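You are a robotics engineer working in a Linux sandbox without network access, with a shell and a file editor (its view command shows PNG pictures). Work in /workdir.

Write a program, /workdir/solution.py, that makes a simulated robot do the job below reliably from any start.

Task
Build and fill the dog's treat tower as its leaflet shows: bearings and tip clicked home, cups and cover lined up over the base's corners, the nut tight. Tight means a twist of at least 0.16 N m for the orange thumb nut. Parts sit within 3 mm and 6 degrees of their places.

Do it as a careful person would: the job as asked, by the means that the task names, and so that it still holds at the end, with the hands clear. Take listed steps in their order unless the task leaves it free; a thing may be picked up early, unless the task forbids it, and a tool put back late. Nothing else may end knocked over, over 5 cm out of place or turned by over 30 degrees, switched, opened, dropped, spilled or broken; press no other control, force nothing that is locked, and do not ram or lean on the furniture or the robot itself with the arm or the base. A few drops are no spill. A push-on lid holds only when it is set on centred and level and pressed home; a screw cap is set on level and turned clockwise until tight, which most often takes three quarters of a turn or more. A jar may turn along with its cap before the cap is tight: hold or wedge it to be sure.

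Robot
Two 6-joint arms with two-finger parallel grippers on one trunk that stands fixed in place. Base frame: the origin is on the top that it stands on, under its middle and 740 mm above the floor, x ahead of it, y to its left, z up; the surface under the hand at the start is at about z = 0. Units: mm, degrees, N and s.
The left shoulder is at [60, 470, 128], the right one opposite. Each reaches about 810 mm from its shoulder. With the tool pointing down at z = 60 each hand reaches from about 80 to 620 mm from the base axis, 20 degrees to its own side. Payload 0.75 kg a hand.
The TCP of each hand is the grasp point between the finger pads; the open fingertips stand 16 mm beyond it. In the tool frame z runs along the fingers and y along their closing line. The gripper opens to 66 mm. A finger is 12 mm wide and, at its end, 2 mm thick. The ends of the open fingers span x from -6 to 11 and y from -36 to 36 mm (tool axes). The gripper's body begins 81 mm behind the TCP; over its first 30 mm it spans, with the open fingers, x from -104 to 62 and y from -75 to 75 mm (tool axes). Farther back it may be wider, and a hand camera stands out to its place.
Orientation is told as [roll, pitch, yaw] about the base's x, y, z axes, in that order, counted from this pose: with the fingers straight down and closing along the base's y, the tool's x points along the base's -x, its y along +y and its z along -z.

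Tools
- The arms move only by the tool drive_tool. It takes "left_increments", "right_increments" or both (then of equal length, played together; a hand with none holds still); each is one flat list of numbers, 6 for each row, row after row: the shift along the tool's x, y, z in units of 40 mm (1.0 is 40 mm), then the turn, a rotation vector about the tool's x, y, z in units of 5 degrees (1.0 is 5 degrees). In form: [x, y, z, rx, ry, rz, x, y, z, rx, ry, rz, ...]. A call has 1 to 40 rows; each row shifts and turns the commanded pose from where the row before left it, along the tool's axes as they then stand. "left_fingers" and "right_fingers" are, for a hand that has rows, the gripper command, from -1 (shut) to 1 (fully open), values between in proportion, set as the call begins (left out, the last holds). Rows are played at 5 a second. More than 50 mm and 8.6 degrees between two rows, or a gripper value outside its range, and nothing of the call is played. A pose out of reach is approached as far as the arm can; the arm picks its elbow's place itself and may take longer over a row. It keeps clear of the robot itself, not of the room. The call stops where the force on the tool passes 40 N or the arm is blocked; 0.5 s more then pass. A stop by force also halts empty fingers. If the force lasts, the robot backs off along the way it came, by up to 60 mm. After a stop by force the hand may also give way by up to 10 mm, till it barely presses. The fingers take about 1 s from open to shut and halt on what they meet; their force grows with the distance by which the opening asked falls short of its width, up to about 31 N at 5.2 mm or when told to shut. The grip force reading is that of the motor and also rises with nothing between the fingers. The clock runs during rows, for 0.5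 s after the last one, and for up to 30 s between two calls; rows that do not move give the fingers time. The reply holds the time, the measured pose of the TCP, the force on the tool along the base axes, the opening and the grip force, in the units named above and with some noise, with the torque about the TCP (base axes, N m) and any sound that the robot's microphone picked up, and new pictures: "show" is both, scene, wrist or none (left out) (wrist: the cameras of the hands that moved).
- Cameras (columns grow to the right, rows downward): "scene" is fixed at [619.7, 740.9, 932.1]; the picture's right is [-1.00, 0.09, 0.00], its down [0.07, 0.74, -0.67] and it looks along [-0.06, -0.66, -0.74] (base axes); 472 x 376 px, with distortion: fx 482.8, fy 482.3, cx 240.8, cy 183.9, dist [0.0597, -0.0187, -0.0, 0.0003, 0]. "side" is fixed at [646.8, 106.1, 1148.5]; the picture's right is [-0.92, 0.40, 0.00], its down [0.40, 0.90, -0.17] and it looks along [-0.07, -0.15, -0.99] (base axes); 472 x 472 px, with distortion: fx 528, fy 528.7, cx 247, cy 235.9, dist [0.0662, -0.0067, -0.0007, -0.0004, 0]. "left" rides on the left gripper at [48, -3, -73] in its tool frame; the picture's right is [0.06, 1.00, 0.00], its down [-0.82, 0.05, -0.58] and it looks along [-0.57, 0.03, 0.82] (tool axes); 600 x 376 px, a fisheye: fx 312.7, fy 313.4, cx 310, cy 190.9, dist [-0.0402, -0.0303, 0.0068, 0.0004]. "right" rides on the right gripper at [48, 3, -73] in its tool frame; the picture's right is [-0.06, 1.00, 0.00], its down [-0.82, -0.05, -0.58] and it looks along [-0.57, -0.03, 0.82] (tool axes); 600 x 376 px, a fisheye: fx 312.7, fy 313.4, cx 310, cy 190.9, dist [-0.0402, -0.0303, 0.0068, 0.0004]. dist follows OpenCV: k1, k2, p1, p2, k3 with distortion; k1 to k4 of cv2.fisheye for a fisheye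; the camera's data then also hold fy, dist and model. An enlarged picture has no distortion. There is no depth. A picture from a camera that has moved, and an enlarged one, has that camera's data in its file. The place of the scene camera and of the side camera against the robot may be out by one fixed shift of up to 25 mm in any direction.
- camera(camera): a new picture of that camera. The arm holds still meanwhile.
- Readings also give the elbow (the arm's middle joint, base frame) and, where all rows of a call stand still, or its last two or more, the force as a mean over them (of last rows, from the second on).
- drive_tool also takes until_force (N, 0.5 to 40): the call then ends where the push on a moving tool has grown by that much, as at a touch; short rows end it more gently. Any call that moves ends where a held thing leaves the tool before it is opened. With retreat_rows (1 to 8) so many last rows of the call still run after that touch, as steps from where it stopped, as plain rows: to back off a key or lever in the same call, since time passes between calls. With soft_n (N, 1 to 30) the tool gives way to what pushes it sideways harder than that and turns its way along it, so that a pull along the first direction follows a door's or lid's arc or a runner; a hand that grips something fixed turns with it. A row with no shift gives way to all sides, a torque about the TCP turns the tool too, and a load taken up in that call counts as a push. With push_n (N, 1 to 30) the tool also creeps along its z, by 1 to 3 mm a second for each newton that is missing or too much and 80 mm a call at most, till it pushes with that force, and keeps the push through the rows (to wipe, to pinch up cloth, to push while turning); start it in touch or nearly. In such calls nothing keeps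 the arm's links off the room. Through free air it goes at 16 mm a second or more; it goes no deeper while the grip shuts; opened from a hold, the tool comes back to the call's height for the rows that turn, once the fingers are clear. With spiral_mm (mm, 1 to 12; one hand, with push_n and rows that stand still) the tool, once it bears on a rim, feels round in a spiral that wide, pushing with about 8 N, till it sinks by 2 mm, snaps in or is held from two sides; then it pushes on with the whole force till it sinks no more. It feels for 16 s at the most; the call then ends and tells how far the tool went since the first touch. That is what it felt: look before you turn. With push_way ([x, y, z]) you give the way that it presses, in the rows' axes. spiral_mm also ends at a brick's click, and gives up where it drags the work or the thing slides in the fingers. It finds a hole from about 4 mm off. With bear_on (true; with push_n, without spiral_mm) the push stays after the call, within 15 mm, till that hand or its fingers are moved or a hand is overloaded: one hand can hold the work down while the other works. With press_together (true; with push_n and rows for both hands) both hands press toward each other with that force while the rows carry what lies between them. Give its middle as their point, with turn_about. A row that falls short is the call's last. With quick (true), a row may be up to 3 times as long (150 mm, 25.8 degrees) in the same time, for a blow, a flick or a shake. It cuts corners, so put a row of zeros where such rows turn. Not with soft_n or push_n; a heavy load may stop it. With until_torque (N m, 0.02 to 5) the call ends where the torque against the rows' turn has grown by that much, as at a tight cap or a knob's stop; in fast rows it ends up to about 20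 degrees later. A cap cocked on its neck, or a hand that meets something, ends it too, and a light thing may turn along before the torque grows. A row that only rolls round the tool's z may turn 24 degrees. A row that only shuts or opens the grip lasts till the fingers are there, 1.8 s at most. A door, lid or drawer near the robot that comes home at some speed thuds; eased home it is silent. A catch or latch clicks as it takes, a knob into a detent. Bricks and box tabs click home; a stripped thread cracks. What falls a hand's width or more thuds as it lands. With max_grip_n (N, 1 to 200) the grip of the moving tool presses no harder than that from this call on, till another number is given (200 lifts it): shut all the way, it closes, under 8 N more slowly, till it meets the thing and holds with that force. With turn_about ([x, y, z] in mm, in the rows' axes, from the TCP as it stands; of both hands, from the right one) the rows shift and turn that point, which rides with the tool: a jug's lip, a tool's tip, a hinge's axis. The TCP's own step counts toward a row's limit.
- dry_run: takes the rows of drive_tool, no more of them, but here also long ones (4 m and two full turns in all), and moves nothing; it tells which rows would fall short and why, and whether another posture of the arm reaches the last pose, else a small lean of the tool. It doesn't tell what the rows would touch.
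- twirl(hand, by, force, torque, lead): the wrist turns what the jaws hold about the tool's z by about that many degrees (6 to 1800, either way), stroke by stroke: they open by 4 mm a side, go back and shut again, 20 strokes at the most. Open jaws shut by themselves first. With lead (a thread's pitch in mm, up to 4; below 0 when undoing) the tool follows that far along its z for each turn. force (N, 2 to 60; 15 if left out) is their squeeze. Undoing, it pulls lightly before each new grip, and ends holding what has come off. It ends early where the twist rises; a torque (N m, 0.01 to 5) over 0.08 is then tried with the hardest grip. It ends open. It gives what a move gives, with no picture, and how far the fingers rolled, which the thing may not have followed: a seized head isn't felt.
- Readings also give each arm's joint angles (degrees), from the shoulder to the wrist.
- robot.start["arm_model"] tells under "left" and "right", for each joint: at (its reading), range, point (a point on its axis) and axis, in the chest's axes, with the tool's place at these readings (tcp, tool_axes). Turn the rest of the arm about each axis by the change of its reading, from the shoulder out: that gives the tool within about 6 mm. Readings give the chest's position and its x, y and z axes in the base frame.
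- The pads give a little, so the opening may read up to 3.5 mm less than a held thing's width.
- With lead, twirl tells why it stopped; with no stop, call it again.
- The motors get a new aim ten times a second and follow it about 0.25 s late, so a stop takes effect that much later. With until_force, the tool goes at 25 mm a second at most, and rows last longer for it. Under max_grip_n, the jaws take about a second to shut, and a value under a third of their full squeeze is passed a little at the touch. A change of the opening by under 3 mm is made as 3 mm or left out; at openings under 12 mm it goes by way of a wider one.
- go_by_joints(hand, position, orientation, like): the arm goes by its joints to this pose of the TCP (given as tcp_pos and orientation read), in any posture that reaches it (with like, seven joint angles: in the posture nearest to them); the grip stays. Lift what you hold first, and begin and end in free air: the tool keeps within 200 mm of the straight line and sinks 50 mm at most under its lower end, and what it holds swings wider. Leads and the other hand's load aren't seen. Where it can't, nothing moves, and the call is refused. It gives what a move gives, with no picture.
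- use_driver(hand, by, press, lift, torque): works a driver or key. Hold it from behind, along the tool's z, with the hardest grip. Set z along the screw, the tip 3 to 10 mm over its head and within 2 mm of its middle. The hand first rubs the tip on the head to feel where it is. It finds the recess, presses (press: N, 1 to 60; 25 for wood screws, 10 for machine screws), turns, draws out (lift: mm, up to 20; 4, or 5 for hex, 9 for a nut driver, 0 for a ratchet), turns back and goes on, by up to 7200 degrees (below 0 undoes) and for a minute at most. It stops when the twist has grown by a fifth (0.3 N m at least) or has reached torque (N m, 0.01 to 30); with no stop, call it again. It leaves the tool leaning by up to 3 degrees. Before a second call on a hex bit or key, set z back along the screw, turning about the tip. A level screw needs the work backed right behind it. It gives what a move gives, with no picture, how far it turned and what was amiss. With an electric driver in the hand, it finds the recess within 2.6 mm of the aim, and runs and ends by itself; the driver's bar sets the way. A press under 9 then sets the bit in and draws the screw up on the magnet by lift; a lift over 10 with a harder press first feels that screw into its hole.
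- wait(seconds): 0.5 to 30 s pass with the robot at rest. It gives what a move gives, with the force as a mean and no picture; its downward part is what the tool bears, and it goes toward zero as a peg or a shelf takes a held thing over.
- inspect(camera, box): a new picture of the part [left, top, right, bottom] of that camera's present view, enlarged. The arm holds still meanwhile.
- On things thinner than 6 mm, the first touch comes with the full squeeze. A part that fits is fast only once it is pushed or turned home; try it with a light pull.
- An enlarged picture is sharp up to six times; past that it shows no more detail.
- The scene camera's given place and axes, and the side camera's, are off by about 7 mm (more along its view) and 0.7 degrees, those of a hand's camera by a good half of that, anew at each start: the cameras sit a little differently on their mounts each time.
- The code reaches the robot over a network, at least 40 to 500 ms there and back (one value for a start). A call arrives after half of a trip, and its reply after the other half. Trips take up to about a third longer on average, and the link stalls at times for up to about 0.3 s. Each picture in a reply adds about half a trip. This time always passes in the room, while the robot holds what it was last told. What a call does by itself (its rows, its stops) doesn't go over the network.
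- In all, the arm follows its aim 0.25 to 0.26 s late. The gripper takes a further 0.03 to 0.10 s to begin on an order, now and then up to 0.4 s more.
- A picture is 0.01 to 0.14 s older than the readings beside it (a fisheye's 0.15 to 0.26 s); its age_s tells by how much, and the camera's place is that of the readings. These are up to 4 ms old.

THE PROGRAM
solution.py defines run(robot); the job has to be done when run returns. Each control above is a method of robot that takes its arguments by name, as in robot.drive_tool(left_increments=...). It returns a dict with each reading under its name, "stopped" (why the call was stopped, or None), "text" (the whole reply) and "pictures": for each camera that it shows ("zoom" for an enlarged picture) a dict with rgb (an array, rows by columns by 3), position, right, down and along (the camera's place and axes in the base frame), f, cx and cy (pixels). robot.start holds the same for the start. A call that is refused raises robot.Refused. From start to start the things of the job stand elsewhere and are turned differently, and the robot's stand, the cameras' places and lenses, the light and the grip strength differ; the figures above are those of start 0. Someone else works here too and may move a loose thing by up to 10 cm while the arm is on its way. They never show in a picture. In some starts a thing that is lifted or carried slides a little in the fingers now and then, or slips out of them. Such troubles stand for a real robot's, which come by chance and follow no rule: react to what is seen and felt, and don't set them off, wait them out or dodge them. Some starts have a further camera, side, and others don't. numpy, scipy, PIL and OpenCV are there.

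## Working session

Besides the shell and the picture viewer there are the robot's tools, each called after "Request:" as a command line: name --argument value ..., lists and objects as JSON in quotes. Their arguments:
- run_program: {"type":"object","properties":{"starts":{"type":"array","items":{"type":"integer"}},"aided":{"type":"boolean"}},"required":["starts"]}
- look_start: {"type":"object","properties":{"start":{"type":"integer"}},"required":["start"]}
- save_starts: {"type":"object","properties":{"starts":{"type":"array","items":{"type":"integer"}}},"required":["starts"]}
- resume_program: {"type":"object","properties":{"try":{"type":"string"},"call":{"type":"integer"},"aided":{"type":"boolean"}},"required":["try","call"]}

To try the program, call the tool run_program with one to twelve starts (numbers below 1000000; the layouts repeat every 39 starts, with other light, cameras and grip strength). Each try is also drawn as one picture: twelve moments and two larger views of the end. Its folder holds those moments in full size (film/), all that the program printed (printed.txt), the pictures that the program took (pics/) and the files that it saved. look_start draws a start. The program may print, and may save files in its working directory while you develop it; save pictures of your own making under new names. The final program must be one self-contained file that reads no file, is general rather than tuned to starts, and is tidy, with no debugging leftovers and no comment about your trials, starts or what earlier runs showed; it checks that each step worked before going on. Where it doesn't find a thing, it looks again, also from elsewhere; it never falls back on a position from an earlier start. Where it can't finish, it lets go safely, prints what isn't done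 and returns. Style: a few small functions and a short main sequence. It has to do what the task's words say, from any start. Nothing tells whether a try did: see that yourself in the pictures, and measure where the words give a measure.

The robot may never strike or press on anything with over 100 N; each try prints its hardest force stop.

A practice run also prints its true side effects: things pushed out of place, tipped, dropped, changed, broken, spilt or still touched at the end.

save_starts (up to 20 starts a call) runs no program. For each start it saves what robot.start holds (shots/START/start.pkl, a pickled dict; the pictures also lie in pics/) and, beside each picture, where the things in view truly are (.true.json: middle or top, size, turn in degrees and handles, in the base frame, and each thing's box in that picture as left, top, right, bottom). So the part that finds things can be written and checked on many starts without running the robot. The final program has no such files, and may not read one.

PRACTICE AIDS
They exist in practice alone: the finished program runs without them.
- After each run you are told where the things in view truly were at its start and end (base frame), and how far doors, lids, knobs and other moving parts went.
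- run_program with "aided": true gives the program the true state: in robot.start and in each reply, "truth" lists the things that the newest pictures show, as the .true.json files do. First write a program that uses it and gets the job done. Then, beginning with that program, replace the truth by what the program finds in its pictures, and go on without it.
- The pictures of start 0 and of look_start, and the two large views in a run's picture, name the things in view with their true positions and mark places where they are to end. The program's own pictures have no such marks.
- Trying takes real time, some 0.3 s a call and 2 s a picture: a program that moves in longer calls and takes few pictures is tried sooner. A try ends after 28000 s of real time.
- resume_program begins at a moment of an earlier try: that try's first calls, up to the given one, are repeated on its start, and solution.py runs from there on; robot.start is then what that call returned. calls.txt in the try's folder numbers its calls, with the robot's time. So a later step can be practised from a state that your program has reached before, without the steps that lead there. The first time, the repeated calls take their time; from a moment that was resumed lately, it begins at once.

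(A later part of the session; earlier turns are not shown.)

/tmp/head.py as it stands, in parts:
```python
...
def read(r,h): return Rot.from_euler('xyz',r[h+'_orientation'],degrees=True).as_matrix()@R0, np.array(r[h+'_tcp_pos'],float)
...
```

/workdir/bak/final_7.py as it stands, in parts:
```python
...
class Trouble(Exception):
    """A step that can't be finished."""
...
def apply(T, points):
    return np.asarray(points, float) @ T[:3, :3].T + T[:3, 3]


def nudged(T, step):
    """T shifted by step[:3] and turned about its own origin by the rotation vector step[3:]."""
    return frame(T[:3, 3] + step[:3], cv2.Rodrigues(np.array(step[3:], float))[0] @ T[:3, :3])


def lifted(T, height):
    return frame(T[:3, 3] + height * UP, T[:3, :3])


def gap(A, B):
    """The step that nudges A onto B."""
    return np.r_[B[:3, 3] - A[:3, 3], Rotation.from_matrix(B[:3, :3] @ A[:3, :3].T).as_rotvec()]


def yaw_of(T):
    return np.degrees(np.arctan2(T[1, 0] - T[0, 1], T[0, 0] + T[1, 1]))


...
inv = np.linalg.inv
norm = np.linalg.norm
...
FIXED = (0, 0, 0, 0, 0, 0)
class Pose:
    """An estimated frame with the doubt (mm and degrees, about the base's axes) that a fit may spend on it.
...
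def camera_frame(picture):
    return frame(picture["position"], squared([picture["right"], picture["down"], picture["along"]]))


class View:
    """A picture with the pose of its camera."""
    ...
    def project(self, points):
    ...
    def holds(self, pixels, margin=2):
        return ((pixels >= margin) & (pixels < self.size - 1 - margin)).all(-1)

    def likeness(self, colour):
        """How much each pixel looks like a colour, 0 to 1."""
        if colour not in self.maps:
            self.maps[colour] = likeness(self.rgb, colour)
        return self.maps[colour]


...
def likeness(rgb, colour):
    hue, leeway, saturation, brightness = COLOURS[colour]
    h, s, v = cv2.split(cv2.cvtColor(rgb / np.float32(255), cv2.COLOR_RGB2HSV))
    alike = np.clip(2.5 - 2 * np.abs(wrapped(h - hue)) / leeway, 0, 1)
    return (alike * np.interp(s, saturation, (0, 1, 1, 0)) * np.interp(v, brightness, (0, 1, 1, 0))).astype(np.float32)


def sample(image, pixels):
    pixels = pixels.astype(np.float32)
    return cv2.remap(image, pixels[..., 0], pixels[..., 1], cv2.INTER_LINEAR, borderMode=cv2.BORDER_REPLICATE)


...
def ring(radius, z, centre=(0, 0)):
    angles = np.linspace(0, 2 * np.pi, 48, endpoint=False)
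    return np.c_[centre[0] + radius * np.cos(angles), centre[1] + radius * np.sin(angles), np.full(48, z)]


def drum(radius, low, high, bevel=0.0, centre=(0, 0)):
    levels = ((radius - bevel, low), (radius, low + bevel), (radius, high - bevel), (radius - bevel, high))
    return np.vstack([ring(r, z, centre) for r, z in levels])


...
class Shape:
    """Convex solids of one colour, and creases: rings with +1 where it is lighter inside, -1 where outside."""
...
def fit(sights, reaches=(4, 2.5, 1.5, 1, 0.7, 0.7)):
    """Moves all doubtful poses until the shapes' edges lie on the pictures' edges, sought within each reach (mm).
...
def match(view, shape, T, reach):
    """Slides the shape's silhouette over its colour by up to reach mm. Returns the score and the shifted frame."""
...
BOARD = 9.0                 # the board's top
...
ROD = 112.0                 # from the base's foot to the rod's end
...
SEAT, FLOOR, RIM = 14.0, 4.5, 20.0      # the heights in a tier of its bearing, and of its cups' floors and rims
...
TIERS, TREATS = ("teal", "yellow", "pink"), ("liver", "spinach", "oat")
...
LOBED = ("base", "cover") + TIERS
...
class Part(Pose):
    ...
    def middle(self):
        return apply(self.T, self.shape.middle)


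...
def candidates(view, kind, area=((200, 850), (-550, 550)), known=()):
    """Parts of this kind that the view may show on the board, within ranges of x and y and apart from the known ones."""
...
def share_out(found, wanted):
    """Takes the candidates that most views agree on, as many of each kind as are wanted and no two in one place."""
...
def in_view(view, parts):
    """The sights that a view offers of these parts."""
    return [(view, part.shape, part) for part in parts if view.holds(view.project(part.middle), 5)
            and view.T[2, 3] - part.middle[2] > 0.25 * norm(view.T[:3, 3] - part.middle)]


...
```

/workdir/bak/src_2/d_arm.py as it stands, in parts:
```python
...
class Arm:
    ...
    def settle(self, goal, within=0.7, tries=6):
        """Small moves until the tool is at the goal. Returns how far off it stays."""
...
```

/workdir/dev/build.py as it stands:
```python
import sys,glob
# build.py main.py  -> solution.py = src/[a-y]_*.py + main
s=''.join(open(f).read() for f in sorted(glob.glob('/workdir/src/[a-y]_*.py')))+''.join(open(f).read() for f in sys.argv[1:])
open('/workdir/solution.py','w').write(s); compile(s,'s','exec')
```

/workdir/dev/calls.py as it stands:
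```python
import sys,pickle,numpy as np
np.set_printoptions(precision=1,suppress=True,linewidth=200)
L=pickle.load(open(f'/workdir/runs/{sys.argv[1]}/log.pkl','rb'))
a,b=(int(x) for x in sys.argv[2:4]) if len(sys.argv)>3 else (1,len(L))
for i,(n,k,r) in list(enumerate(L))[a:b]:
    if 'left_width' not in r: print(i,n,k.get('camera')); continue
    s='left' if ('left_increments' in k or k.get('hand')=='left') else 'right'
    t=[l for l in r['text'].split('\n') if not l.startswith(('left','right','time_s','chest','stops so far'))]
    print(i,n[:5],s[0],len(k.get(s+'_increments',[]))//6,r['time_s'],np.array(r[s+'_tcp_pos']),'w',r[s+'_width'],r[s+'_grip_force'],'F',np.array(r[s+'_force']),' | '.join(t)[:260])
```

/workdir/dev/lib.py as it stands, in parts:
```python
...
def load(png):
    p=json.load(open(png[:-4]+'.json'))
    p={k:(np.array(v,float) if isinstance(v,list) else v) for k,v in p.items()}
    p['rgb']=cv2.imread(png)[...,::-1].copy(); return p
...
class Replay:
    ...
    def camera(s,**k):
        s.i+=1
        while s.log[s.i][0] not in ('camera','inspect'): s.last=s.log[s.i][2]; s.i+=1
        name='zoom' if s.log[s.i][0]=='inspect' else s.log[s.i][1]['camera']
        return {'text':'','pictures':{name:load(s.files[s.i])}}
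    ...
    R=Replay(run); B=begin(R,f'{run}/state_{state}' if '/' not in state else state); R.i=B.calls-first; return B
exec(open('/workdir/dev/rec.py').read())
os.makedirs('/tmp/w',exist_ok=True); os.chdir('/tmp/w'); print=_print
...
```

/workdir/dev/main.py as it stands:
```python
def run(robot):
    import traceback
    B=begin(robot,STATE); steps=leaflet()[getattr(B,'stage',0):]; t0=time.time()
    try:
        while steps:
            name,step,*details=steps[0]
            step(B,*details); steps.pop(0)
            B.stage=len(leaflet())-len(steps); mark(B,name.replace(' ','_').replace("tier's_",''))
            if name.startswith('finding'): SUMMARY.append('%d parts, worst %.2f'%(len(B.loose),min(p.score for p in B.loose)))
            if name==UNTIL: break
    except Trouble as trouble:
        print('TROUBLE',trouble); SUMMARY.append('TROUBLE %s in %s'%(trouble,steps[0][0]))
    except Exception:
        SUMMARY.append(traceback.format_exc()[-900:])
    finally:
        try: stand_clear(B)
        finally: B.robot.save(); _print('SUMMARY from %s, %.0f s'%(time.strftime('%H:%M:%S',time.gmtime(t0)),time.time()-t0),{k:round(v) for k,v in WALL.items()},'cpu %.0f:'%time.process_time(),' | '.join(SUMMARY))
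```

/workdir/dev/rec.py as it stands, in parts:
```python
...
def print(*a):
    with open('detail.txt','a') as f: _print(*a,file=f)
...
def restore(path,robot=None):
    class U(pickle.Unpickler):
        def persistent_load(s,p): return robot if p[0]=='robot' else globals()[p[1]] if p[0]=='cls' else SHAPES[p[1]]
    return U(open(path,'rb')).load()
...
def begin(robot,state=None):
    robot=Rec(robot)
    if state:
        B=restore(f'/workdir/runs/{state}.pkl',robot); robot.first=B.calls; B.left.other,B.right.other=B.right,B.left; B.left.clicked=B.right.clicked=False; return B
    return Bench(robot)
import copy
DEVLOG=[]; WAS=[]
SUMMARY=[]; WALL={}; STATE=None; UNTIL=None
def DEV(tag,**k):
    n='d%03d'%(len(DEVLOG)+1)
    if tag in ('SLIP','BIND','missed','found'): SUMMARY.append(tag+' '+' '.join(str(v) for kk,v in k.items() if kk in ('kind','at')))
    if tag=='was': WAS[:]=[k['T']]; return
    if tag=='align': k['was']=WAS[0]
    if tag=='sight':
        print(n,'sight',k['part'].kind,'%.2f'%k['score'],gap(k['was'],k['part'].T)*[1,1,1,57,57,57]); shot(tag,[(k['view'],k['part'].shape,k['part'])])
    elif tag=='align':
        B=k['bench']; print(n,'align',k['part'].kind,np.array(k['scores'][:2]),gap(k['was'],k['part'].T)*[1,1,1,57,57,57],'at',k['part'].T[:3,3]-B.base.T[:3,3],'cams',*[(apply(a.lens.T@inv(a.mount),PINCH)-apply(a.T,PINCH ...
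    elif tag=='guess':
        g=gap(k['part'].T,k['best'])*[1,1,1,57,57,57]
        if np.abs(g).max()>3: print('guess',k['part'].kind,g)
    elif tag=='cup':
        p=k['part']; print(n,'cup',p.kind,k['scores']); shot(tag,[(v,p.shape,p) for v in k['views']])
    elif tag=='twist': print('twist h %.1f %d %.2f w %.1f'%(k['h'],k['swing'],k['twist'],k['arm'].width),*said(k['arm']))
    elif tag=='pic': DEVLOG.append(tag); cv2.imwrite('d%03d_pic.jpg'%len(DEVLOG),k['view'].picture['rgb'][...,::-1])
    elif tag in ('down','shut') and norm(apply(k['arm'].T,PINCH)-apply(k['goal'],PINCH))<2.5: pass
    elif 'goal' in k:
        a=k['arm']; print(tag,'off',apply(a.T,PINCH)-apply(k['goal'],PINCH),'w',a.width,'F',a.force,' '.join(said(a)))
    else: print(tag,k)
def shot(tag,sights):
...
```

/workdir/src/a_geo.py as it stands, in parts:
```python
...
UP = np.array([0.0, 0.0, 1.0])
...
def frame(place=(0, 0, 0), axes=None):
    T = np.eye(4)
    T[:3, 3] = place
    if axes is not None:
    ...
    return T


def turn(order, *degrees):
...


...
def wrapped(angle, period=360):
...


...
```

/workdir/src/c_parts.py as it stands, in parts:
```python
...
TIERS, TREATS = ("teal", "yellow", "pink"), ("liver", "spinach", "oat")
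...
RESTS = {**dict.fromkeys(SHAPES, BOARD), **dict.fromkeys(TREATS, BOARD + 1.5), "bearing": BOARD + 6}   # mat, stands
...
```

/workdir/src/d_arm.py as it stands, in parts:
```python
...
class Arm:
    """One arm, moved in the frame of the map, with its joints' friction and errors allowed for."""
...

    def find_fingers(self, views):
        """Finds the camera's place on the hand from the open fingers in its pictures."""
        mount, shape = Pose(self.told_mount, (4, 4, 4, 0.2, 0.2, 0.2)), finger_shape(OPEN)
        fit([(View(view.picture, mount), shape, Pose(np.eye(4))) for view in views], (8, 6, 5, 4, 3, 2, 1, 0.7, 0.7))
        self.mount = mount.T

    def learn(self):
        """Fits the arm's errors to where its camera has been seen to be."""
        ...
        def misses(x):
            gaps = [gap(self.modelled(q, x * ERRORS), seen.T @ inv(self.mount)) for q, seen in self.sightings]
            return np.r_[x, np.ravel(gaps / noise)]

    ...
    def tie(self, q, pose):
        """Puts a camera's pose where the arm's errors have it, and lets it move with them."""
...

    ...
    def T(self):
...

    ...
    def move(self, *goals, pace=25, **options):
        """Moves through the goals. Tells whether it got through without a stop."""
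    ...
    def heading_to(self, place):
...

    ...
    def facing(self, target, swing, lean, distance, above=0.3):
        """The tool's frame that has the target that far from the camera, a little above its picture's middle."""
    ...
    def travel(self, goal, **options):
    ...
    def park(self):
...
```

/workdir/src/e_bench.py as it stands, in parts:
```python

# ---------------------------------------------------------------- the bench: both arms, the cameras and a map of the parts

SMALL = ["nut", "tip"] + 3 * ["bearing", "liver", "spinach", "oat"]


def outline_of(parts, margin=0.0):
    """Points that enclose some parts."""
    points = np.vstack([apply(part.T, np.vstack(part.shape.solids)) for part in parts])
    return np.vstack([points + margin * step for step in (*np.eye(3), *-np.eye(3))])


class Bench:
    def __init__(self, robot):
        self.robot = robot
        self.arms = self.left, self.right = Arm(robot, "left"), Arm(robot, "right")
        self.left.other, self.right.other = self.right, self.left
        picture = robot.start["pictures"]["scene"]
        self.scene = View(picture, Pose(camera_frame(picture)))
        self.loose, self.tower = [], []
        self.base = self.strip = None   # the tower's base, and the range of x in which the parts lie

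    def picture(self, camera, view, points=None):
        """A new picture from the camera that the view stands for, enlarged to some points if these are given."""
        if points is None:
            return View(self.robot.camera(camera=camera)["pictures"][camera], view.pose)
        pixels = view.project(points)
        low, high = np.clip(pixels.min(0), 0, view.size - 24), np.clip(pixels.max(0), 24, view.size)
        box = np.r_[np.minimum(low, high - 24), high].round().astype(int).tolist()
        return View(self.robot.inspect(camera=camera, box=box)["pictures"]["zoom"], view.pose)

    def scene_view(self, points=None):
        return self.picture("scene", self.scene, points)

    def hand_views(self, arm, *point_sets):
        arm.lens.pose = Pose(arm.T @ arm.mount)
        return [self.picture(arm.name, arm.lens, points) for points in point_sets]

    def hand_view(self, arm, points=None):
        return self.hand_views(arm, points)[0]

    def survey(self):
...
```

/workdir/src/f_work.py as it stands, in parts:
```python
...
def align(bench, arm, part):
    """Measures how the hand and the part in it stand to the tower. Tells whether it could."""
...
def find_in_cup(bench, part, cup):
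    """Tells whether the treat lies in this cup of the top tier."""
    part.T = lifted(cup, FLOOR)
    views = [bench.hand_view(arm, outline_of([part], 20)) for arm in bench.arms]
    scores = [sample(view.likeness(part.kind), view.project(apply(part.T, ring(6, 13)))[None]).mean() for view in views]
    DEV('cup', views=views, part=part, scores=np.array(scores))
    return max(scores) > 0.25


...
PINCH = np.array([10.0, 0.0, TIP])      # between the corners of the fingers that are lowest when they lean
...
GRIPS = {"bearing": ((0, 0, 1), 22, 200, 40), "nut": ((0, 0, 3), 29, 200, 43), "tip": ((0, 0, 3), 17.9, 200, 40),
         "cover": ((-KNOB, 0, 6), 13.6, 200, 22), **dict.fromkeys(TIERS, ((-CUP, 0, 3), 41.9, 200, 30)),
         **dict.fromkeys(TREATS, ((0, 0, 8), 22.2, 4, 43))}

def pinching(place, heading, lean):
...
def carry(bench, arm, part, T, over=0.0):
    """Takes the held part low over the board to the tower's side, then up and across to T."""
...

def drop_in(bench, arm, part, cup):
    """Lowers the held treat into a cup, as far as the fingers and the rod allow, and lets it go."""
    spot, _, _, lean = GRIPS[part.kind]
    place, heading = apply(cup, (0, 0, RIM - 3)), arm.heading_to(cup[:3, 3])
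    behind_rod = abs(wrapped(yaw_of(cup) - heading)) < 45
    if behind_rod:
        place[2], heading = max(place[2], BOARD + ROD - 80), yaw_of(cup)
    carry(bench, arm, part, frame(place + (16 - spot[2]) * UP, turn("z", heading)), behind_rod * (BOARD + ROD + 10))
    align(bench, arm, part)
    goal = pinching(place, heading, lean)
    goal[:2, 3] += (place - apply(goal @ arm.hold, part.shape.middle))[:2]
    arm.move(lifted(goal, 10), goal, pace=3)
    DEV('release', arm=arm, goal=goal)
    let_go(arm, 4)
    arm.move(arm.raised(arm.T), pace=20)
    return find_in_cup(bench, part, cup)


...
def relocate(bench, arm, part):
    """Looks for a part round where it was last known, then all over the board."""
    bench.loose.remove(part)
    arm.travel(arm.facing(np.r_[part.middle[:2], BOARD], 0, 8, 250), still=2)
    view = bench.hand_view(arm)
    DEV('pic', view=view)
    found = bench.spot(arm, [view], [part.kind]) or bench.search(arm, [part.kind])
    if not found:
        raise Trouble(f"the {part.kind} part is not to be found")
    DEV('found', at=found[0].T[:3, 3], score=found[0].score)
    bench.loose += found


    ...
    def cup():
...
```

```bash
cd /workdir && python3 - <<'E'
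def sub(f,a,b):
    s=open(f).read(); assert s.count(a)==1,(f,a,s.count(a)); open(f,'w').write(s.replace(a,b))
open('src/e_bench.py','w').write('''

# ---------------------------------------------------------------- the bench: both arms, the cameras and a map of the parts

SMALL = ["nut", "tip"] + 3 * ["bearing", "liver", "spinach", "oat"]
ROUND_BASE = ((0, 22, 270), (25, 30, 225), (-45, 38, 225), (0, 32, 220))    # swings, leans and distances to look from


def outline_of(parts, margin=0.0):
    """Points that enclose some parts."""
    points = np.vstack([apply(part.T, np.vstack(part.shape.solids)) for part in parts])
    return np.vstack([points + margin * step for step in (*np.eye(3), *-np.eye(3))])


def large_parts(view):
    return share_out([part for kind in LOBED for part in candidates(view, kind)], LOBED)


def adjust(views, parts, reaches):
    """Fits the parts' places and the cameras' poses to all views at once."""
    for part in parts:
        part.doubt = (8, 8, 0, 0, 0, 8)
    fit([sight for view in views for sight in in_view(view, parts)], reaches)
    for part in parts:
        part.doubt = FIXED


class Bench:
    def __init__(self, robot):
        self.robot = robot
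        self.arms = self.left, self.right = Arm(robot, "left"), Arm(robot, "right")
        self.left.other, self.right.other = self.right, self.left
        self.loose, self.tower = [], []

    @property
    def base(self):
        return self.tower[0]

    def picture(self, camera, view, points=None):
        """A new picture from the camera that the view stands for, enlarged to some points if these are given."""
        if points is None:
            return View(self.robot.camera(camera=camera)["pictures"][camera], view.pose)
        pixels = view.project(points)
        low, high = np.clip(pixels.min(0), 0, view.size - 24), np.clip(pixels.max(0), 24, view.size)
        box = np.r_[np.minimum(low, high - 24), high].round().astype(int).tolist()
        return View(self.robot.inspect(camera=camera, box=box)["pictures"]["zoom"], view.pose)

    def hand_view(self, arm, points=None):
        arm.lens.pose = Pose(arm.T @ arm.mount)
        return self.picture(arm.name, arm.lens, points)

    def look(self, arm, target, swing, lean, distance):
        """Takes the hand's camera to a target and returns its view."""
        arm.travel(arm.facing(np.array(target), swing * arm.side, lean, distance), still=3)
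        return self.hand_view(arm)

    def survey(self):
        """Maps the parts, and with them both arms' errors."""
        for arm in self.arms:
            arm.park()
        views = self.overview()
        self.tower = self.tower or [self.seek_base(self.left)]
        for arm in self.arms:
            if sum(self.visit(arm, self.base, *stop) for stop in ROUND_BASE) < 2:
                raise Trouble(f"the {arm.name} hand's camera doesn't find the base")
            arm.park()
        self.loose += self.search(self.right, set(LOBED) - {part.kind for part in self.tower + self.loose})
        self.loose = [part for part in self.loose if self.visit(self.right, part, 0, 12, 220)]
        self.right.park()
        self.refine(views)
        self.loose += self.search(self.left, SMALL)

    def overview(self):
        """Maps the large parts that the scene camera shows, if it shows the base well. Returns its views of them."""
        picture = self.robot.camera(camera="scene")["pictures"]["scene"]
        whole = View(picture, Pose(camera_frame(picture)))
        parts = large_parts(whole)
        self.tower = [part for part in parts if part.kind == "base" and part.score > 0.5]
        if not self.tower:
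            return []
        self.loose, whole.pose.doubt = [part for part in parts if part is not self.base], (15, 15, 15, 1, 1, 1)
        views = [self.picture("scene", whole, outline_of([part], 20)) for part in parts]
        adjust(views, parts, (8, 6, 4, 3, 2, 1.5, 1))
        return views

    def seek_base(self, arm):
        """Looks for the base with a hand's camera, from one place after another."""
        for y in (0, -80, 80, 160):
            for x in (490, 560):
                for part in large_parts(self.look(arm, (x, y, BOARD), 0, 8, 290)):
                    if part.kind == "base" and part.score > 0.25:
                        return part
        raise Trouble("the base is not to be found")

    def visit(self, arm, part, swing, lean, distance):
        """Looks at a mapped part to learn the arm's errors. Tells whether the part was there."""
        view = self.look(arm, part.middle, swing, lean, distance)
        view.pose.T = nudged(view.pose.T, gap(match(view, part.shape, part.T, 20 if arm.sightings else 70)[1], part.T))
        view.pose.doubt = (15, 15, 15, 4, 4, 4)
        score = fit([(view, part.shape, part)], (10, 7, 5, 3, 2))[0]
        DEV('visit', kind=part.kind, arm=arm.name, score=round(score, 2))
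        if score > 0.4:
            fit(in_view(view, self.tower + self.loose), (7, 5, 3, 2, 1.5, 1))
            arm.sightings.append((arm.q, view))
            arm.find_fingers()
            arm.learn()
        return score > 0.4

    def refine(self, views):
        """Fits the map and both arms' errors to these views and all that the hands have taken."""
        for reach in (7, 4):
            for arm in self.arms:
                for q, view in arm.sightings:
                    arm.tie(q, view.pose)
            taken = [view for arm in self.arms for _, view in arm.sightings]
            adjust(views + taken, self.tower + self.loose, (reach, 4, 3, 2, 1.5, 1, 1))
            for arm in self.arms:
                arm.learn()

    def search(self, arm, wanted):
        """Looks over the arm's half of the board for parts, and again from elsewhere if some are not found."""
        views, found = [], []
        for swing, distance in ((0, 260), (-25, 300)):
            if len(found) < len(wanted):
                targets = [self.base.T[:3, 3] + (x, y * arm.side, 0) for y in (120, 280) for x in (-50, 95)]
                views += [self.look(arm, target, swing, 8, distance) for target in targets]
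                arm.park()
                found = self.spot(arm, views, wanted)
        return found

    def spot(self, arm, views, wanted):
        """The wanted parts that these views show on the arm's half of the board, apart from the known ones."""
        area = self.base.middle[:2, None] + [(-140, 170), (-120 * arm.side, 430 * arm.side)]
        found = [part for view in views for kind in set(wanted) for part in candidates(view, kind, area, self.tower + self.loose)]
        return share_out(found, wanted)
''')
sub('src/d_arm.py','''    def find_fingers(self, views):''','''    def find_fingers(self):''')
sub('src/d_arm.py','''        fit([(View(view.picture, mount), shape, Pose(np.eye(4))) for view in views], (8, 6, 5, 4, 3, 2, 1, 0.7, 0.7))
''','''        sights = [(View(view.picture, mount), shape, Pose(np.eye(4))) for _, view in self.sightings]
        fit(sights, (8, 6, 5, 4, 3, 2, 1, 0.7, 0.7))
''')
sub('src/d_arm.py','seen.T @ inv(self.mount)) for q, seen in self.sightings]','view.T @ inv(self.mount)) for q, view in self.sightings]')
sub('src/f_work.py','''    arm.travel(arm.facing(np.r_[part.middle[:2], BOARD], 0, 8, 250), still=2)
    view = bench.hand_view(arm)
''','''    view = bench.look(arm, (*part.middle[:2], BOARD), 0, 8, 250)
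''')
sub('src/f_work.py','''    scores = [sample(view.likeness(part.kind), view.project(apply(part.T, ring(6, 13)))[None]).mean() for view in views]
''','''    spots = [view.project(apply(part.T, ring(6, 13)))[None] for view in views]
    scores = [(sample(view.likeness(part.kind), top) * view.holds(top)).mean() for view, top in zip(views, spots)]
''')
sub('src/f_work.py',"((0, 0, 8), 22.2, 4, 43))","((0, 0, 8), 22.2, 4, 50))")
sub('src/f_work.py','''def drop_in(bench, arm, part, cup):''','''def settle(arm, goal):
    """Comes down on the goal over again, till the fingers come to rest close to it."""
    target = goal
    for leeway in np.linspace(0.6, 1.5, 7):
        arm.move(lifted(target, 8), target, pace=3)
        miss = apply(arm.T, PINCH) - apply(goal, PINCH)
        DEV('settle', arm=arm, goal=goal)
        if norm(miss * (1, 1, 0.4)) < leeway:
            return
        target = nudged(target, np.r_[-0.3 * np.clip(miss, -2, 2), 0, 0, 0])


def drop_in(bench, arm, part, cup):''')
sub('src/f_work.py','''apply(cup, (0, 0, RIM - 3))''','''apply(cup, (0, 0, RIM - 2.5))''')
sub('src/f_work.py','''BOARD + ROD - 80), yaw_of''','''BOARD + ROD - 81), yaw_of''')
sub('src/f_work.py','''    arm.move(lifted(goal, 10), goal, pace=3)
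    DEV('release\'''','''    settle(arm, goal)
    DEV('release\'''')
sub('dev/rec.py','''        p=k['part']; print(n,'cup',p.kind,k['scores']); shot(tag,[(v,p.shape,p) for v in k['views']])
''','''        p=k['part']; B=BENCH[0]; tier=[t for t in B.tower if t.kind in TIERS][-1]; t=Part(tier.kind,tier.T); t.doubt=(0,0,0,0,0,3)
        q=Part(p.kind,p.T); q.doubt=(4,4,0.5,0,0,0); top=Shape(p.kind,[drum(11.1,10,13,0.8)],hidden=lambda p:p[:,2]<11.5)
        for v in k['views']: v.pose.doubt=(1,1,1,.1,.1,.1)
        fit([(v,top,q) for v in k['views']]+[(v,t.shape,t) for v in k['views']],(6,5,4,3,2,1.5,1,0.7))
        print(n,'cup',p.kind,k['scores'],'lies',(q.T-t.T@inv(tier.T)@p.T)[:2,3].round(1),'tier turned %.1f'%(yaw_of(t.T)-yaw_of(tier.T))); shot(tag,[(v,top,q) for v in k['views']])
    elif tag=='release':
        a=k['arm']; T=a.T@a.hold; tier=[t for t in BENCH[0].tower if t.kind in TIERS][-1]; print('release drop %.1f'%(T[2,3]-tier.T[2,3]-FLOOR),'tilt',(T[:2,2]*57).round(0))
''')
sub('dev/rec.py',"DEVLOG=[]; WAS=[]","DEVLOG=[]; WAS=[]; BENCH=[]")
sub('dev/rec.py',"B.left.clicked=B.right.clicked=False; return B\n    return Bench(robot)","B.left.clicked=B.right.clicked=False\n    else: B=Bench(robot)\n    BENCH[:]=[B]; return B")
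E
grep -n "^# teal_bearing" runs/037_start{13,31}/detail.txt
cat > /tmp/x.py <<'E'
STATE='037_start13/state_teal_bearing'; UNTIL='liver treats'
E
python3 dev/build.py dev/rec.py dev/main.py /tmp/x.py; cp bak/final_7.py /tmp/keep.py
```

```text
runs/037_start13/detail.txt:22:# teal_bearing call 152
runs/037_start31/detail.txt:21:# teal_bearing call 144
```

```bash
cd /workdir && echo "STATE='037_start31/state_teal_bearing'; UNTIL='liver treats'" > /tmp/x.py && python3 dev/build.py dev/rec.py dev/main.py /tmp/x.py
```

```text
(no output)
```

Request:
resume_program --try "037_start31" --call 144

```text
start 31: the program ran to its end; ended at 351 s after 40 calls; force stops 0; side effects: none; picture: runs/042_start31/film.png
truly, at the start (base frame, mm): cup tier middle [601.0, -170.0, 19.0], turned 90.0 degrees; liver treat middle [625.0, 195.0, 17.0], turned 90.0 degrees; liver treat middle [570.0, 255.0, 17.0], turned 140.0 degrees; liver treat middle [515.0, 315.0, 17.0], turned -170.0 degrees; cup tier middle [455.0, -315.0, 19.0], turned 90.0 degrees; spinach treat middle [570.0, 195.0, 17.0], turned 115.0 degrees; spinach treat middle [515.0, 255.0, 17.0], turned 165.0 degrees; spinach treat middle [625.0, 315.0, 17.0], turned -145.0 degrees; cup tier middle [601.0, -315.0, 19.0], turned 90.0 degrees; oat treat middle [515.0, 195.0, 17.0], turned 140.0 degrees; oat treat middle [625.0, 255.0, 17.0], turned -170.0 degrees; oat treat middle [570.0, 315.0, 17.0], turned -120.0 degrees; treat tower cover middle [455.0, -170.0, 17.0], turned 90.0 degrees; skate bearing middle [430.0, 180.0, 19.0], turned 90.0 degrees; skate bearing middle [430.0, 240.0, 19.0], turned 90.0 degrees; skate bearing middle [430.0, 300.0, 19.0], turned 90.0 degrees
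truly, at the end (base frame, mm): cup tier middle [494.0, -10.0, 31.0], turned 89.0 degrees; liver treat middle [528.0, -52.0, 32.0], turned 46.0 degrees; liver treat middle [571.0, 256.0, 17.0], turned 140.0 degrees; liver treat middle [515.0, 315.0, 17.0], turned -170.0 degrees; cup tier middle [455.0, -315.0, 19.0], turned 90.0 degrees; spinach treat middle [570.0, 195.0, 17.0], turned 115.0 degrees; spinach treat middle [515.0, 255.0, 17.0], turned 165.0 degrees; spinach treat middle [625.0, 315.0, 17.0], turned -145.0 degrees; cup tier middle [601.0, -315.0, 19.0], turned 90.0 degrees; oat treat middle [515.0, 195.0, 17.0], turned 140.0 degrees; oat treat middle [625.0, 255.0, 17.0], turned -170.0 degrees; oat treat middle [570.0, 315.0, 17.0], turned -120.0 degrees; treat tower cover middle [455.0, -170.0, 17.0], turned 90.0 degrees; skate bearing middle [506.0, -10.0, 39.0], turned 109.0 degrees; skate bearing middle [430.0, 240.0, 19.0], turned 90.0 degrees; skate bearing middle [430.0, 300.0, 19.0], turned 90.0 degrees
SUMMARY from 04:10:33, 101 s {'drive_tool': 88, 'go_by_joints': 3, 'inspect': 9} cpu 2: TROUBLE the left hand can't reach [498. 123.  63.] in liver treats
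```

```bash
cd /workdir && cat runs/042_start31/detail.txt; python3 dev/calls.py 042_start31 | cut -c1-190 | head -34; ls runs | tail -4
```

```text
d001 sight liver 0.57 [-0.24 -1.7   2.41  0.    0.    0.  ]
d002 align liver [0.23 0.56] [ 0.12  1.41  0.69 -1.53  6.88 -0.  ] at [ 23.21 -40.98  38.96] cams [1.  0.2 0.3] [ 0.6  0.1 -0.4]
settle off [ 2.43 -0.78  6.45] w 21.2 F [-2.9  5.9  8.2] 
settle off [ 2.33 -0.76  6.26] w 21.2 F [-3.5  4.2  8. ] 
settle off [ 2.39 -0.07  5.46] w 21.2 F [-3.8  5.3  8.3] 
settle off [2.03 0.01 4.84] w 21.2 F [-3.   4.9  8.7] 
settle off [-1.37  1.09 -4.01] w 21.2 F [0.1 0.  1.5] 
settle off [-2.51  1.13 -2.81] w 21.2 F [ 0.4 -0.7  2.4] 
settle off [0.3  0.32 3.55] w 21.2 F [-6.7  8.1  8.3] 
release drop 11.3 tilt [7. 2.]
d003 cup liver [0. 1.] lies [-1.4 -0.4] tier turned -0.8
d004 sight liver 0.50 [ 1.35 -0.79  3.11  0.    0.    0.  ]
TROUBLE the left hand can't reach [498. 123.  63.]
1 drive l 2 265.4 [444.8 148.8 210. ] w 35.7 0.0 F [-0.3  0.4 -1.2] 
2 drive l 16 269.8 [620.5 198.   70.9] w 35.7 0.0 F [ 0.  -0.1  3.2] 
3 go_by l 0 270.9 [620.3 198.1  70.5] w 35.7 0.1 F [-0.9  1.   0.2] 
4 inspect left
5 drive l 9 274.2 [621.7 196.7  34.9] w 35.7 0.1 F [ 0.8 -1.1  1.4] 
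6 drive l 11 277.4 [621.9 196.8  34.9] w 21.2 4.4 F [0.4 0.9 0.7] 
7 drive l 6 279.4 [621.4 197.4  60.7] w 21.2 4.1 F [ 0.2 -0.2 -3.4] 
8 drive l 27 285.9 [526.6 -47.8  73.2] w 21.2 4.5 F [ 1.6 -1.2  0.8] 
9 go_by l 0 287.0 [526.3 -47.7  71.9] w 21.2 3.9 F [0.3 0.2 0.5] 
10 drive l 1 288.1 [526.3 -47.7  72. ] w 21.2 4.3 F [ 0.4 -0.6 -0.2] 
11 drive r 1 289.2 [ 447.5 -170.7  203.3] w 66.0 0.0 F [ 0.2  0.6 -0.1] 
12 inspect left
13 inspect right
14 inspect left
15 inspect right
16 drive l 9 294.4 [528.2 -49.3  63.7] w 21.2 3.7 F [-2.9  5.9  8.2] 
17 drive l 8 296.9 [528.1 -49.3  63.5] w 21.2 3.5 F [-3.5  4.2  8. ] 
18 drive l 8 299.4 [528.2 -48.7  62.7] w 21.2 4.0 F [-3.8  5.3  8.3] 
19 drive l 8 301.9 [527.8 -48.6  62.1] w 21.2 4.5 F [-3.   4.9  8.7] 
20 drive l 8 304.4 [524.6 -47.7  53.3] w 21.2 4.0 F [0.1 0.  1.5] 
21 drive l 10 307.3 [523.5 -47.7  54.5] w 21.2 4.2 F [ 0.4 -0.7  2.4] 
22 drive l 10 310.3 [526.2 -48.3  60.8] w 21.2 4.0 F [-6.7  8.1  8.3] 
23 drive l 7 312.6 [525.9 -48.5  60.8] w 25.2 0.0 F [0.1 0.  0.2] 
24 drive l 9 315.3 [526.  -48.  183.2] w 25.2 0.1 F [ 1.4 -0.6 -2.6] 
25 inspect left
26 inspect right
27 drive l 3 318.2 [525.8 -47.6 185.6] w 36.2 0.0 F [ 0.5  0.  -0.9] 
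28 drive l 17 322.6 [565.3 257.   75.7] w 36.2 0.1 F [0.3 0.4 1.5] 
29 go_by l 0 323.8 [565.2 257.3  74.8] w 36.2 0.0 F [ 0.3  0.5 -0.7] 
30 inspect left
31 drive l 10 327.3 [566.9 256.1  35. ] w 36.2 0.0 F [ 0.7 -0.8  1.2] 
32 drive l 9 330.0 [567.1 256.   34.3] w 21.6 3.3 F [ 0.8 -0.1  0.4] 
33 drive l 6 332.1 [567.2 256.4  59.8] w 21.6 3.4 F [ 1.9 -0.3 -1.7] 
34 drive l 3 333.6 [567.6 256.3  53.7] w 21.6 3.5 F [ 1.8 -0.3  0.4] 
040_start1035
040_start1038
040_start1051
042_start31
```

```bash
cd /workdir && python3 - <<'E'
def sub(f,a,b):
    s=open(f).read(); assert s.count(a)==1,(f,a,s.count(a)); open(f,'w').write(s.replace(a,b))
sub('src/f_work.py',"((0, 0, 8), 22.2, 4, 50))","((0, 0, 8), 22.2, 4, 43))")
s=open('src/f_work.py').read(); a=s.index('def drop_in'); b=s.index("    DEV('release'")
s=s[:a]+'''def drop_in(bench, arm, part, cup):
    """Lowers the held treat into a cup, as far as the fingers allow, and lets it go. Tells whether it lies there.

    Behind the rod the fingers straddle it, and low down the hand leans more to keep its palm off the rod's end."""
    spot, _, _, lean = GRIPS[part.kind]
    place, heading = apply(cup, (0, 0, RIM - 2.5)), arm.heading_to(cup[:3, 3])
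    behind_rod = abs(wrapped(yaw_of(cup) - heading)) < 45
    if behind_rod:
        heading, lean = yaw_of(cup), 54 if place[2] < BOARD + ROD - 70 else lean
    carry(bench, arm, part, frame(place + (16 - spot[2]) * UP, turn("z", heading)), behind_rod * (BOARD + ROD + 10))
    align(bench, arm, part)
    goal = pinching(place, heading, lean)
    goal[:2, 3] += (place - (goal @ arm.hold)[:3, 3])[:2]
    settle(arm, goal)
'''+s[b:]
open('src/f_work.py','w').write(s)
E
python3 dev/build.py dev/rec.py dev/main.py /tmp/x.py
```

```text
(no output)
```

Request:
resume_program --try "037_start31" --call 144

```text
start 31: the program ran to its end; ended at 416 s after 78 calls; force stops 0; side effects: none; picture: runs/043_start31/film.png
truly, at the start (base frame, mm): cup tier middle [601.0, -170.0, 19.0], turned 90.0 degrees; liver treat middle [625.0, 195.0, 17.0], turned 90.0 degrees; liver treat middle [570.0, 255.0, 17.0], turned 140.0 degrees; liver treat middle [515.0, 315.0, 17.0], turned -170.0 degrees; cup tier middle [455.0, -315.0, 19.0], turned 90.0 degrees; spinach treat middle [570.0, 195.0, 17.0], turned 115.0 degrees; spinach treat middle [515.0, 255.0, 17.0], turned 165.0 degrees; spinach treat middle [625.0, 315.0, 17.0], turned -145.0 degrees; cup tier middle [601.0, -315.0, 19.0], turned 90.0 degrees; oat treat middle [515.0, 195.0, 17.0], turned 140.0 degrees; oat treat middle [625.0, 255.0, 17.0], turned -170.0 degrees; oat treat middle [570.0, 315.0, 17.0], turned -120.0 degrees; treat tower cover middle [455.0, -170.0, 17.0], turned 90.0 degrees; skate bearing middle [430.0, 180.0, 19.0], turned 90.0 degrees; skate bearing middle [430.0, 240.0, 19.0], turned 90.0 degrees; skate bearing middle [430.0, 300.0, 19.0], turned 90.0 degrees
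truly, at the end (base frame, mm): cup tier middle [492.0, -10.0, 31.0], turned 90.0 degrees; liver treat middle [528.0, -49.0, 32.0], turned 50.0 degrees; liver treat middle [528.0, 32.0, 32.0], turned 131.0 degrees; liver treat middle [456.0, -10.0, 32.0], turned -171.0 degrees; cup tier middle [455.0, -315.0, 19.0], turned 90.0 degrees; spinach treat middle [570.0, 195.0, 17.0], turned 115.0 degrees; spinach treat middle [515.0, 255.0, 17.0], turned 165.0 degrees; spinach treat middle [625.0, 315.0, 17.0], turned -145.0 degrees; cup tier middle [601.0, -315.0, 19.0], turned 90.0 degrees; oat treat middle [515.0, 195.0, 17.0], turned 140.0 degrees; oat treat middle [625.0, 255.0, 17.0], turned -170.0 degrees; oat treat middle [570.0, 315.0, 17.0], turned -120.0 degrees; treat tower cover middle [455.0, -170.0, 17.0], turned 90.0 degrees; skate bearing middle [504.0, -10.0, 39.0], turned 109.0 degrees; skate bearing middle [430.0, 240.0, 19.0], turned 90.0 degrees; skate bearing middle [430.0, 300.0, 19.0], turned 90.0 degrees
SUMMARY from 04:14:47, 176 s {'drive_tool': 131, 'go_by_joints': 7, 'inspect': 35} cpu 4:
```

```bash
cd /workdir && cat $(ls -d runs/*_start31 | tail -1)/detail.txt
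```

```text
d001 sight liver 0.55 [-0.64 -1.58  1.89  0.    0.    0.  ]
d002 align liver [0.22 0.49] [ 1.57 -0.58  2.32 -3.64  1.61 -0.  ] at [ 25.73 -42.84  38.8 ] cams [1.2 0.3 0.5] [ 0.1  0.1 -1. ]
settle off [-0.82  0.8  -2.56] w 21.2 F [-2.7  3.2  3.6] 
settle off [-0.02 -0.77 -1.13] w 21.2 F [ 0.4 -1.   1.2] 
settle off [ 0.02  0.2  -1.06] w 21.2 F [ 1.  -0.1  1. ] 
release drop 7.1 tilt [-3. 13.]
d003 cup liver [0. 1.] lies [-1.1  1.4] tier turned -0.2
d004 sight liver 0.47 [ 1.44 -0.75  3.07  0.    0.    0.  ]
d005 align liver [0.75 0.34] [-0.44  0.46  1.29  1.    1.    0.  ] at [23.19 39.48 42.94] cams [-0.3 -0.1  0.3] [ 0.4 -0.1 -0.7]
settle off [-1.45 -1.06 -1.66] w 21.4 F [ 0.4 -0.1  2.2] 
settle off [ 0.44  0.04 -0.03] w 21.4 F [ 0.4 -1.   1.7] 
release drop 6.5 tilt [ 1. -2.]
d006 cup liver [0.   0.74] lies [-0.2 -1. ] tier turned 0.3
d007 sight liver 0.43 [-0.93 -2.22  2.07  0.    0.    0.  ]
d008 align liver [0.79 0.43] [-1.06  1.02  2.48  1.09  2.09  0.  ] at [-48.94   2.1   44.75] cams [-0.  -0.2 -0.2] [-0.1 -0.2 -0.6]
settle off [-1.32 -1.46 -0.82] w 21.6 F [-0.7  0.8  1.4] 
settle off [-1.1  -0.94 -0.75] w 21.6 F [ 0.9 -0.6  2.6] 
settle off [-0.77  0.23  1.45] w 21.6 F [0.4 0.2 2. ] 
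settle off [-0.22 -0.25 -1.12] w 21.6 F [ 0.8 -0.5  1. ] 
release drop 5.5 tilt [ 3. -1.]
d009 cup liver [0. 1.] lies [-0.  -0.4] tier turned 0.6
d010 align teal [0.76 0.76] [-0.    0.33 -3.65  0.05  0.07  0.02] at [-0.    0.33 11.35] cams [ 0.1 -0.5 -0.7] [-0.1 -0.3 -1. ]
yaws {'yaws': array([0.02]), 'h': np.float64(11.3)}
# liver_treats call 218
```

```bash
cd /workdir && cat > /tmp/s3.py <<'E'
exec(open('/workdir/dev/lib.py').read())
import re,collections
R=collections.defaultdict(list)
for s in (30,31,28,11,12,13,33):
    run=f'/workdir/runs/037_start{s}'; B=restore(run+'/state_finding_the_parts.pkl')
    L=open(run+'/detail.txt').read().splitlines(); loose=sorted(B.loose,key=lambda p:norm(p.middle-B.base.middle))
    for i,l in enumerate(L):
        m=re.match(r'd\d+ sight (\w+) [\d.]+ \[(.*)\]',l)
        if not m or m[1] in LOBED: continue
        p=next((p for p in loose if p.kind==m[1]),None)
        if p is None: continue
        loose.remove(p); z0=p.T[2,3]-RESTS[p.kind]; z1=z0+float(m[2].split()[2])
        a=next(x for x in L[i:] if ' align ' in x); dz=float(re.findall(r'\[(.*?)\]',a)[1].split()[2])
        R['treat' if p.kind in TREATS else p.kind].append((z0,z1,dz,z1+dz))
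for k,v in R.items(): v=np.array(v); print(k,len(v),'search,sight,align dz,sum',v.mean(0),v.std(0),'corr %.2f'%np.corrcoef(v[:,1],v[:,2])[0,1])
Z=collections.defaultdict(list)
for f in sorted(os.listdir('/workdir/dev/surv'))[::3]:
    B=restore(f'/workdir/dev/surv/{f}'); B.loose=[p for p in B.loose if p.kind in LOBED]
    for p in B.spot(B.left,[v for v in B.V if v.model=='fisheye'],SMALL): Z['treat' if p.kind in TREATS else p.kind].append(p.T[2,3]-RESTS[p.kind])
print({k:(round(np.mean(v),1),round(np.std(v),1)) for k,v in Z.items()})
E
python3 /tmp/s3.py
```

```text
bearing 21 search,sight,align dz,sum [-1.    1.81  0.13  1.94] [1.05 0.49 0.58 0.85] corr 0.28
treat 63 search,sight,align dz,sum [-1.6   0.9   1.37  2.26] [0.8  0.66 0.85 0.74] corr -0.53
nut 7 search,sight,align dz,sum [0.77 0.35 1.1  1.44] [0.69 0.38 0.37 0.41] corr -0.40
tip 7 search,sight,align dz,sum [-2.32  0.98  0.92  1.9 ] [0.98 0.38 0.37 0.59] corr 0.26
{'treat': (np.float64(-1.6), np.float64(0.8)), 'tip': (np.float64(-3.0), np.float64(0.4)), 'nut': (np.float64(-0.4), np.float64(0.9)), 'bearing': (np.float64(-2.2), np.float64(0.8))}
```

```bash
cd /workdir && python3 - <<'E'
def sub(f,a,b):
    s=open(f).read(); assert s.count(a)==1,(f,a,s.count(a)); open(f,'w').write(s.replace(a,b))
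sub('src/f_work.py',"((0, 0, 8), 22.2, 4, 43))","((0, 0, 9), 22.2, 4, 43))")
sub('src/f_work.py',"(place - (goal @ arm.hold)[:3, 3])[:2]","(place - apply(goal @ arm.hold, part.shape.middle))[:2]")
E
cat > /tmp/x.py <<'E'
_overview=Bench.overview
def _ov(self):
    if int(self.robot.start['pictures']['scene']['position'][0])%2: SUMMARY.append('NO SCENE'); return []
    v=_overview(self); SUMMARY.append('scene %d'%len(v)); return v
Bench.overview=_ov
E
python3 dev/build.py dev/rec.py dev/main.py /tmp/x.py; python3 - <<'E'
import pickle
for s in [1030]+list(range(2000,2019)):
    p=pickle.load(open(f'/workdir/shots/{s}/start.pkl','rb'))['pictures']['scene']['position']; print(s,s%39,int(p[0])%2,end=' | ')
E
cp -r src bak/src_8
```

```text
1030 16 1 | 2000 11 0 | 2001 12 1 | 2002 13 1 | 2003 14 0 | 2004 15 1 | 2005 16 1 | 2006 17 0 | 2007 18 0 | 2008 19 0 | 2009 20 0 | 2010 21 1 | 2011 22 1 | 2012 23 1 | 2013 24 1 | 2014 25 1 | 2015 26 0 | 2016 27 0 | 2017 28 1 | 2018 29 0 | 
```

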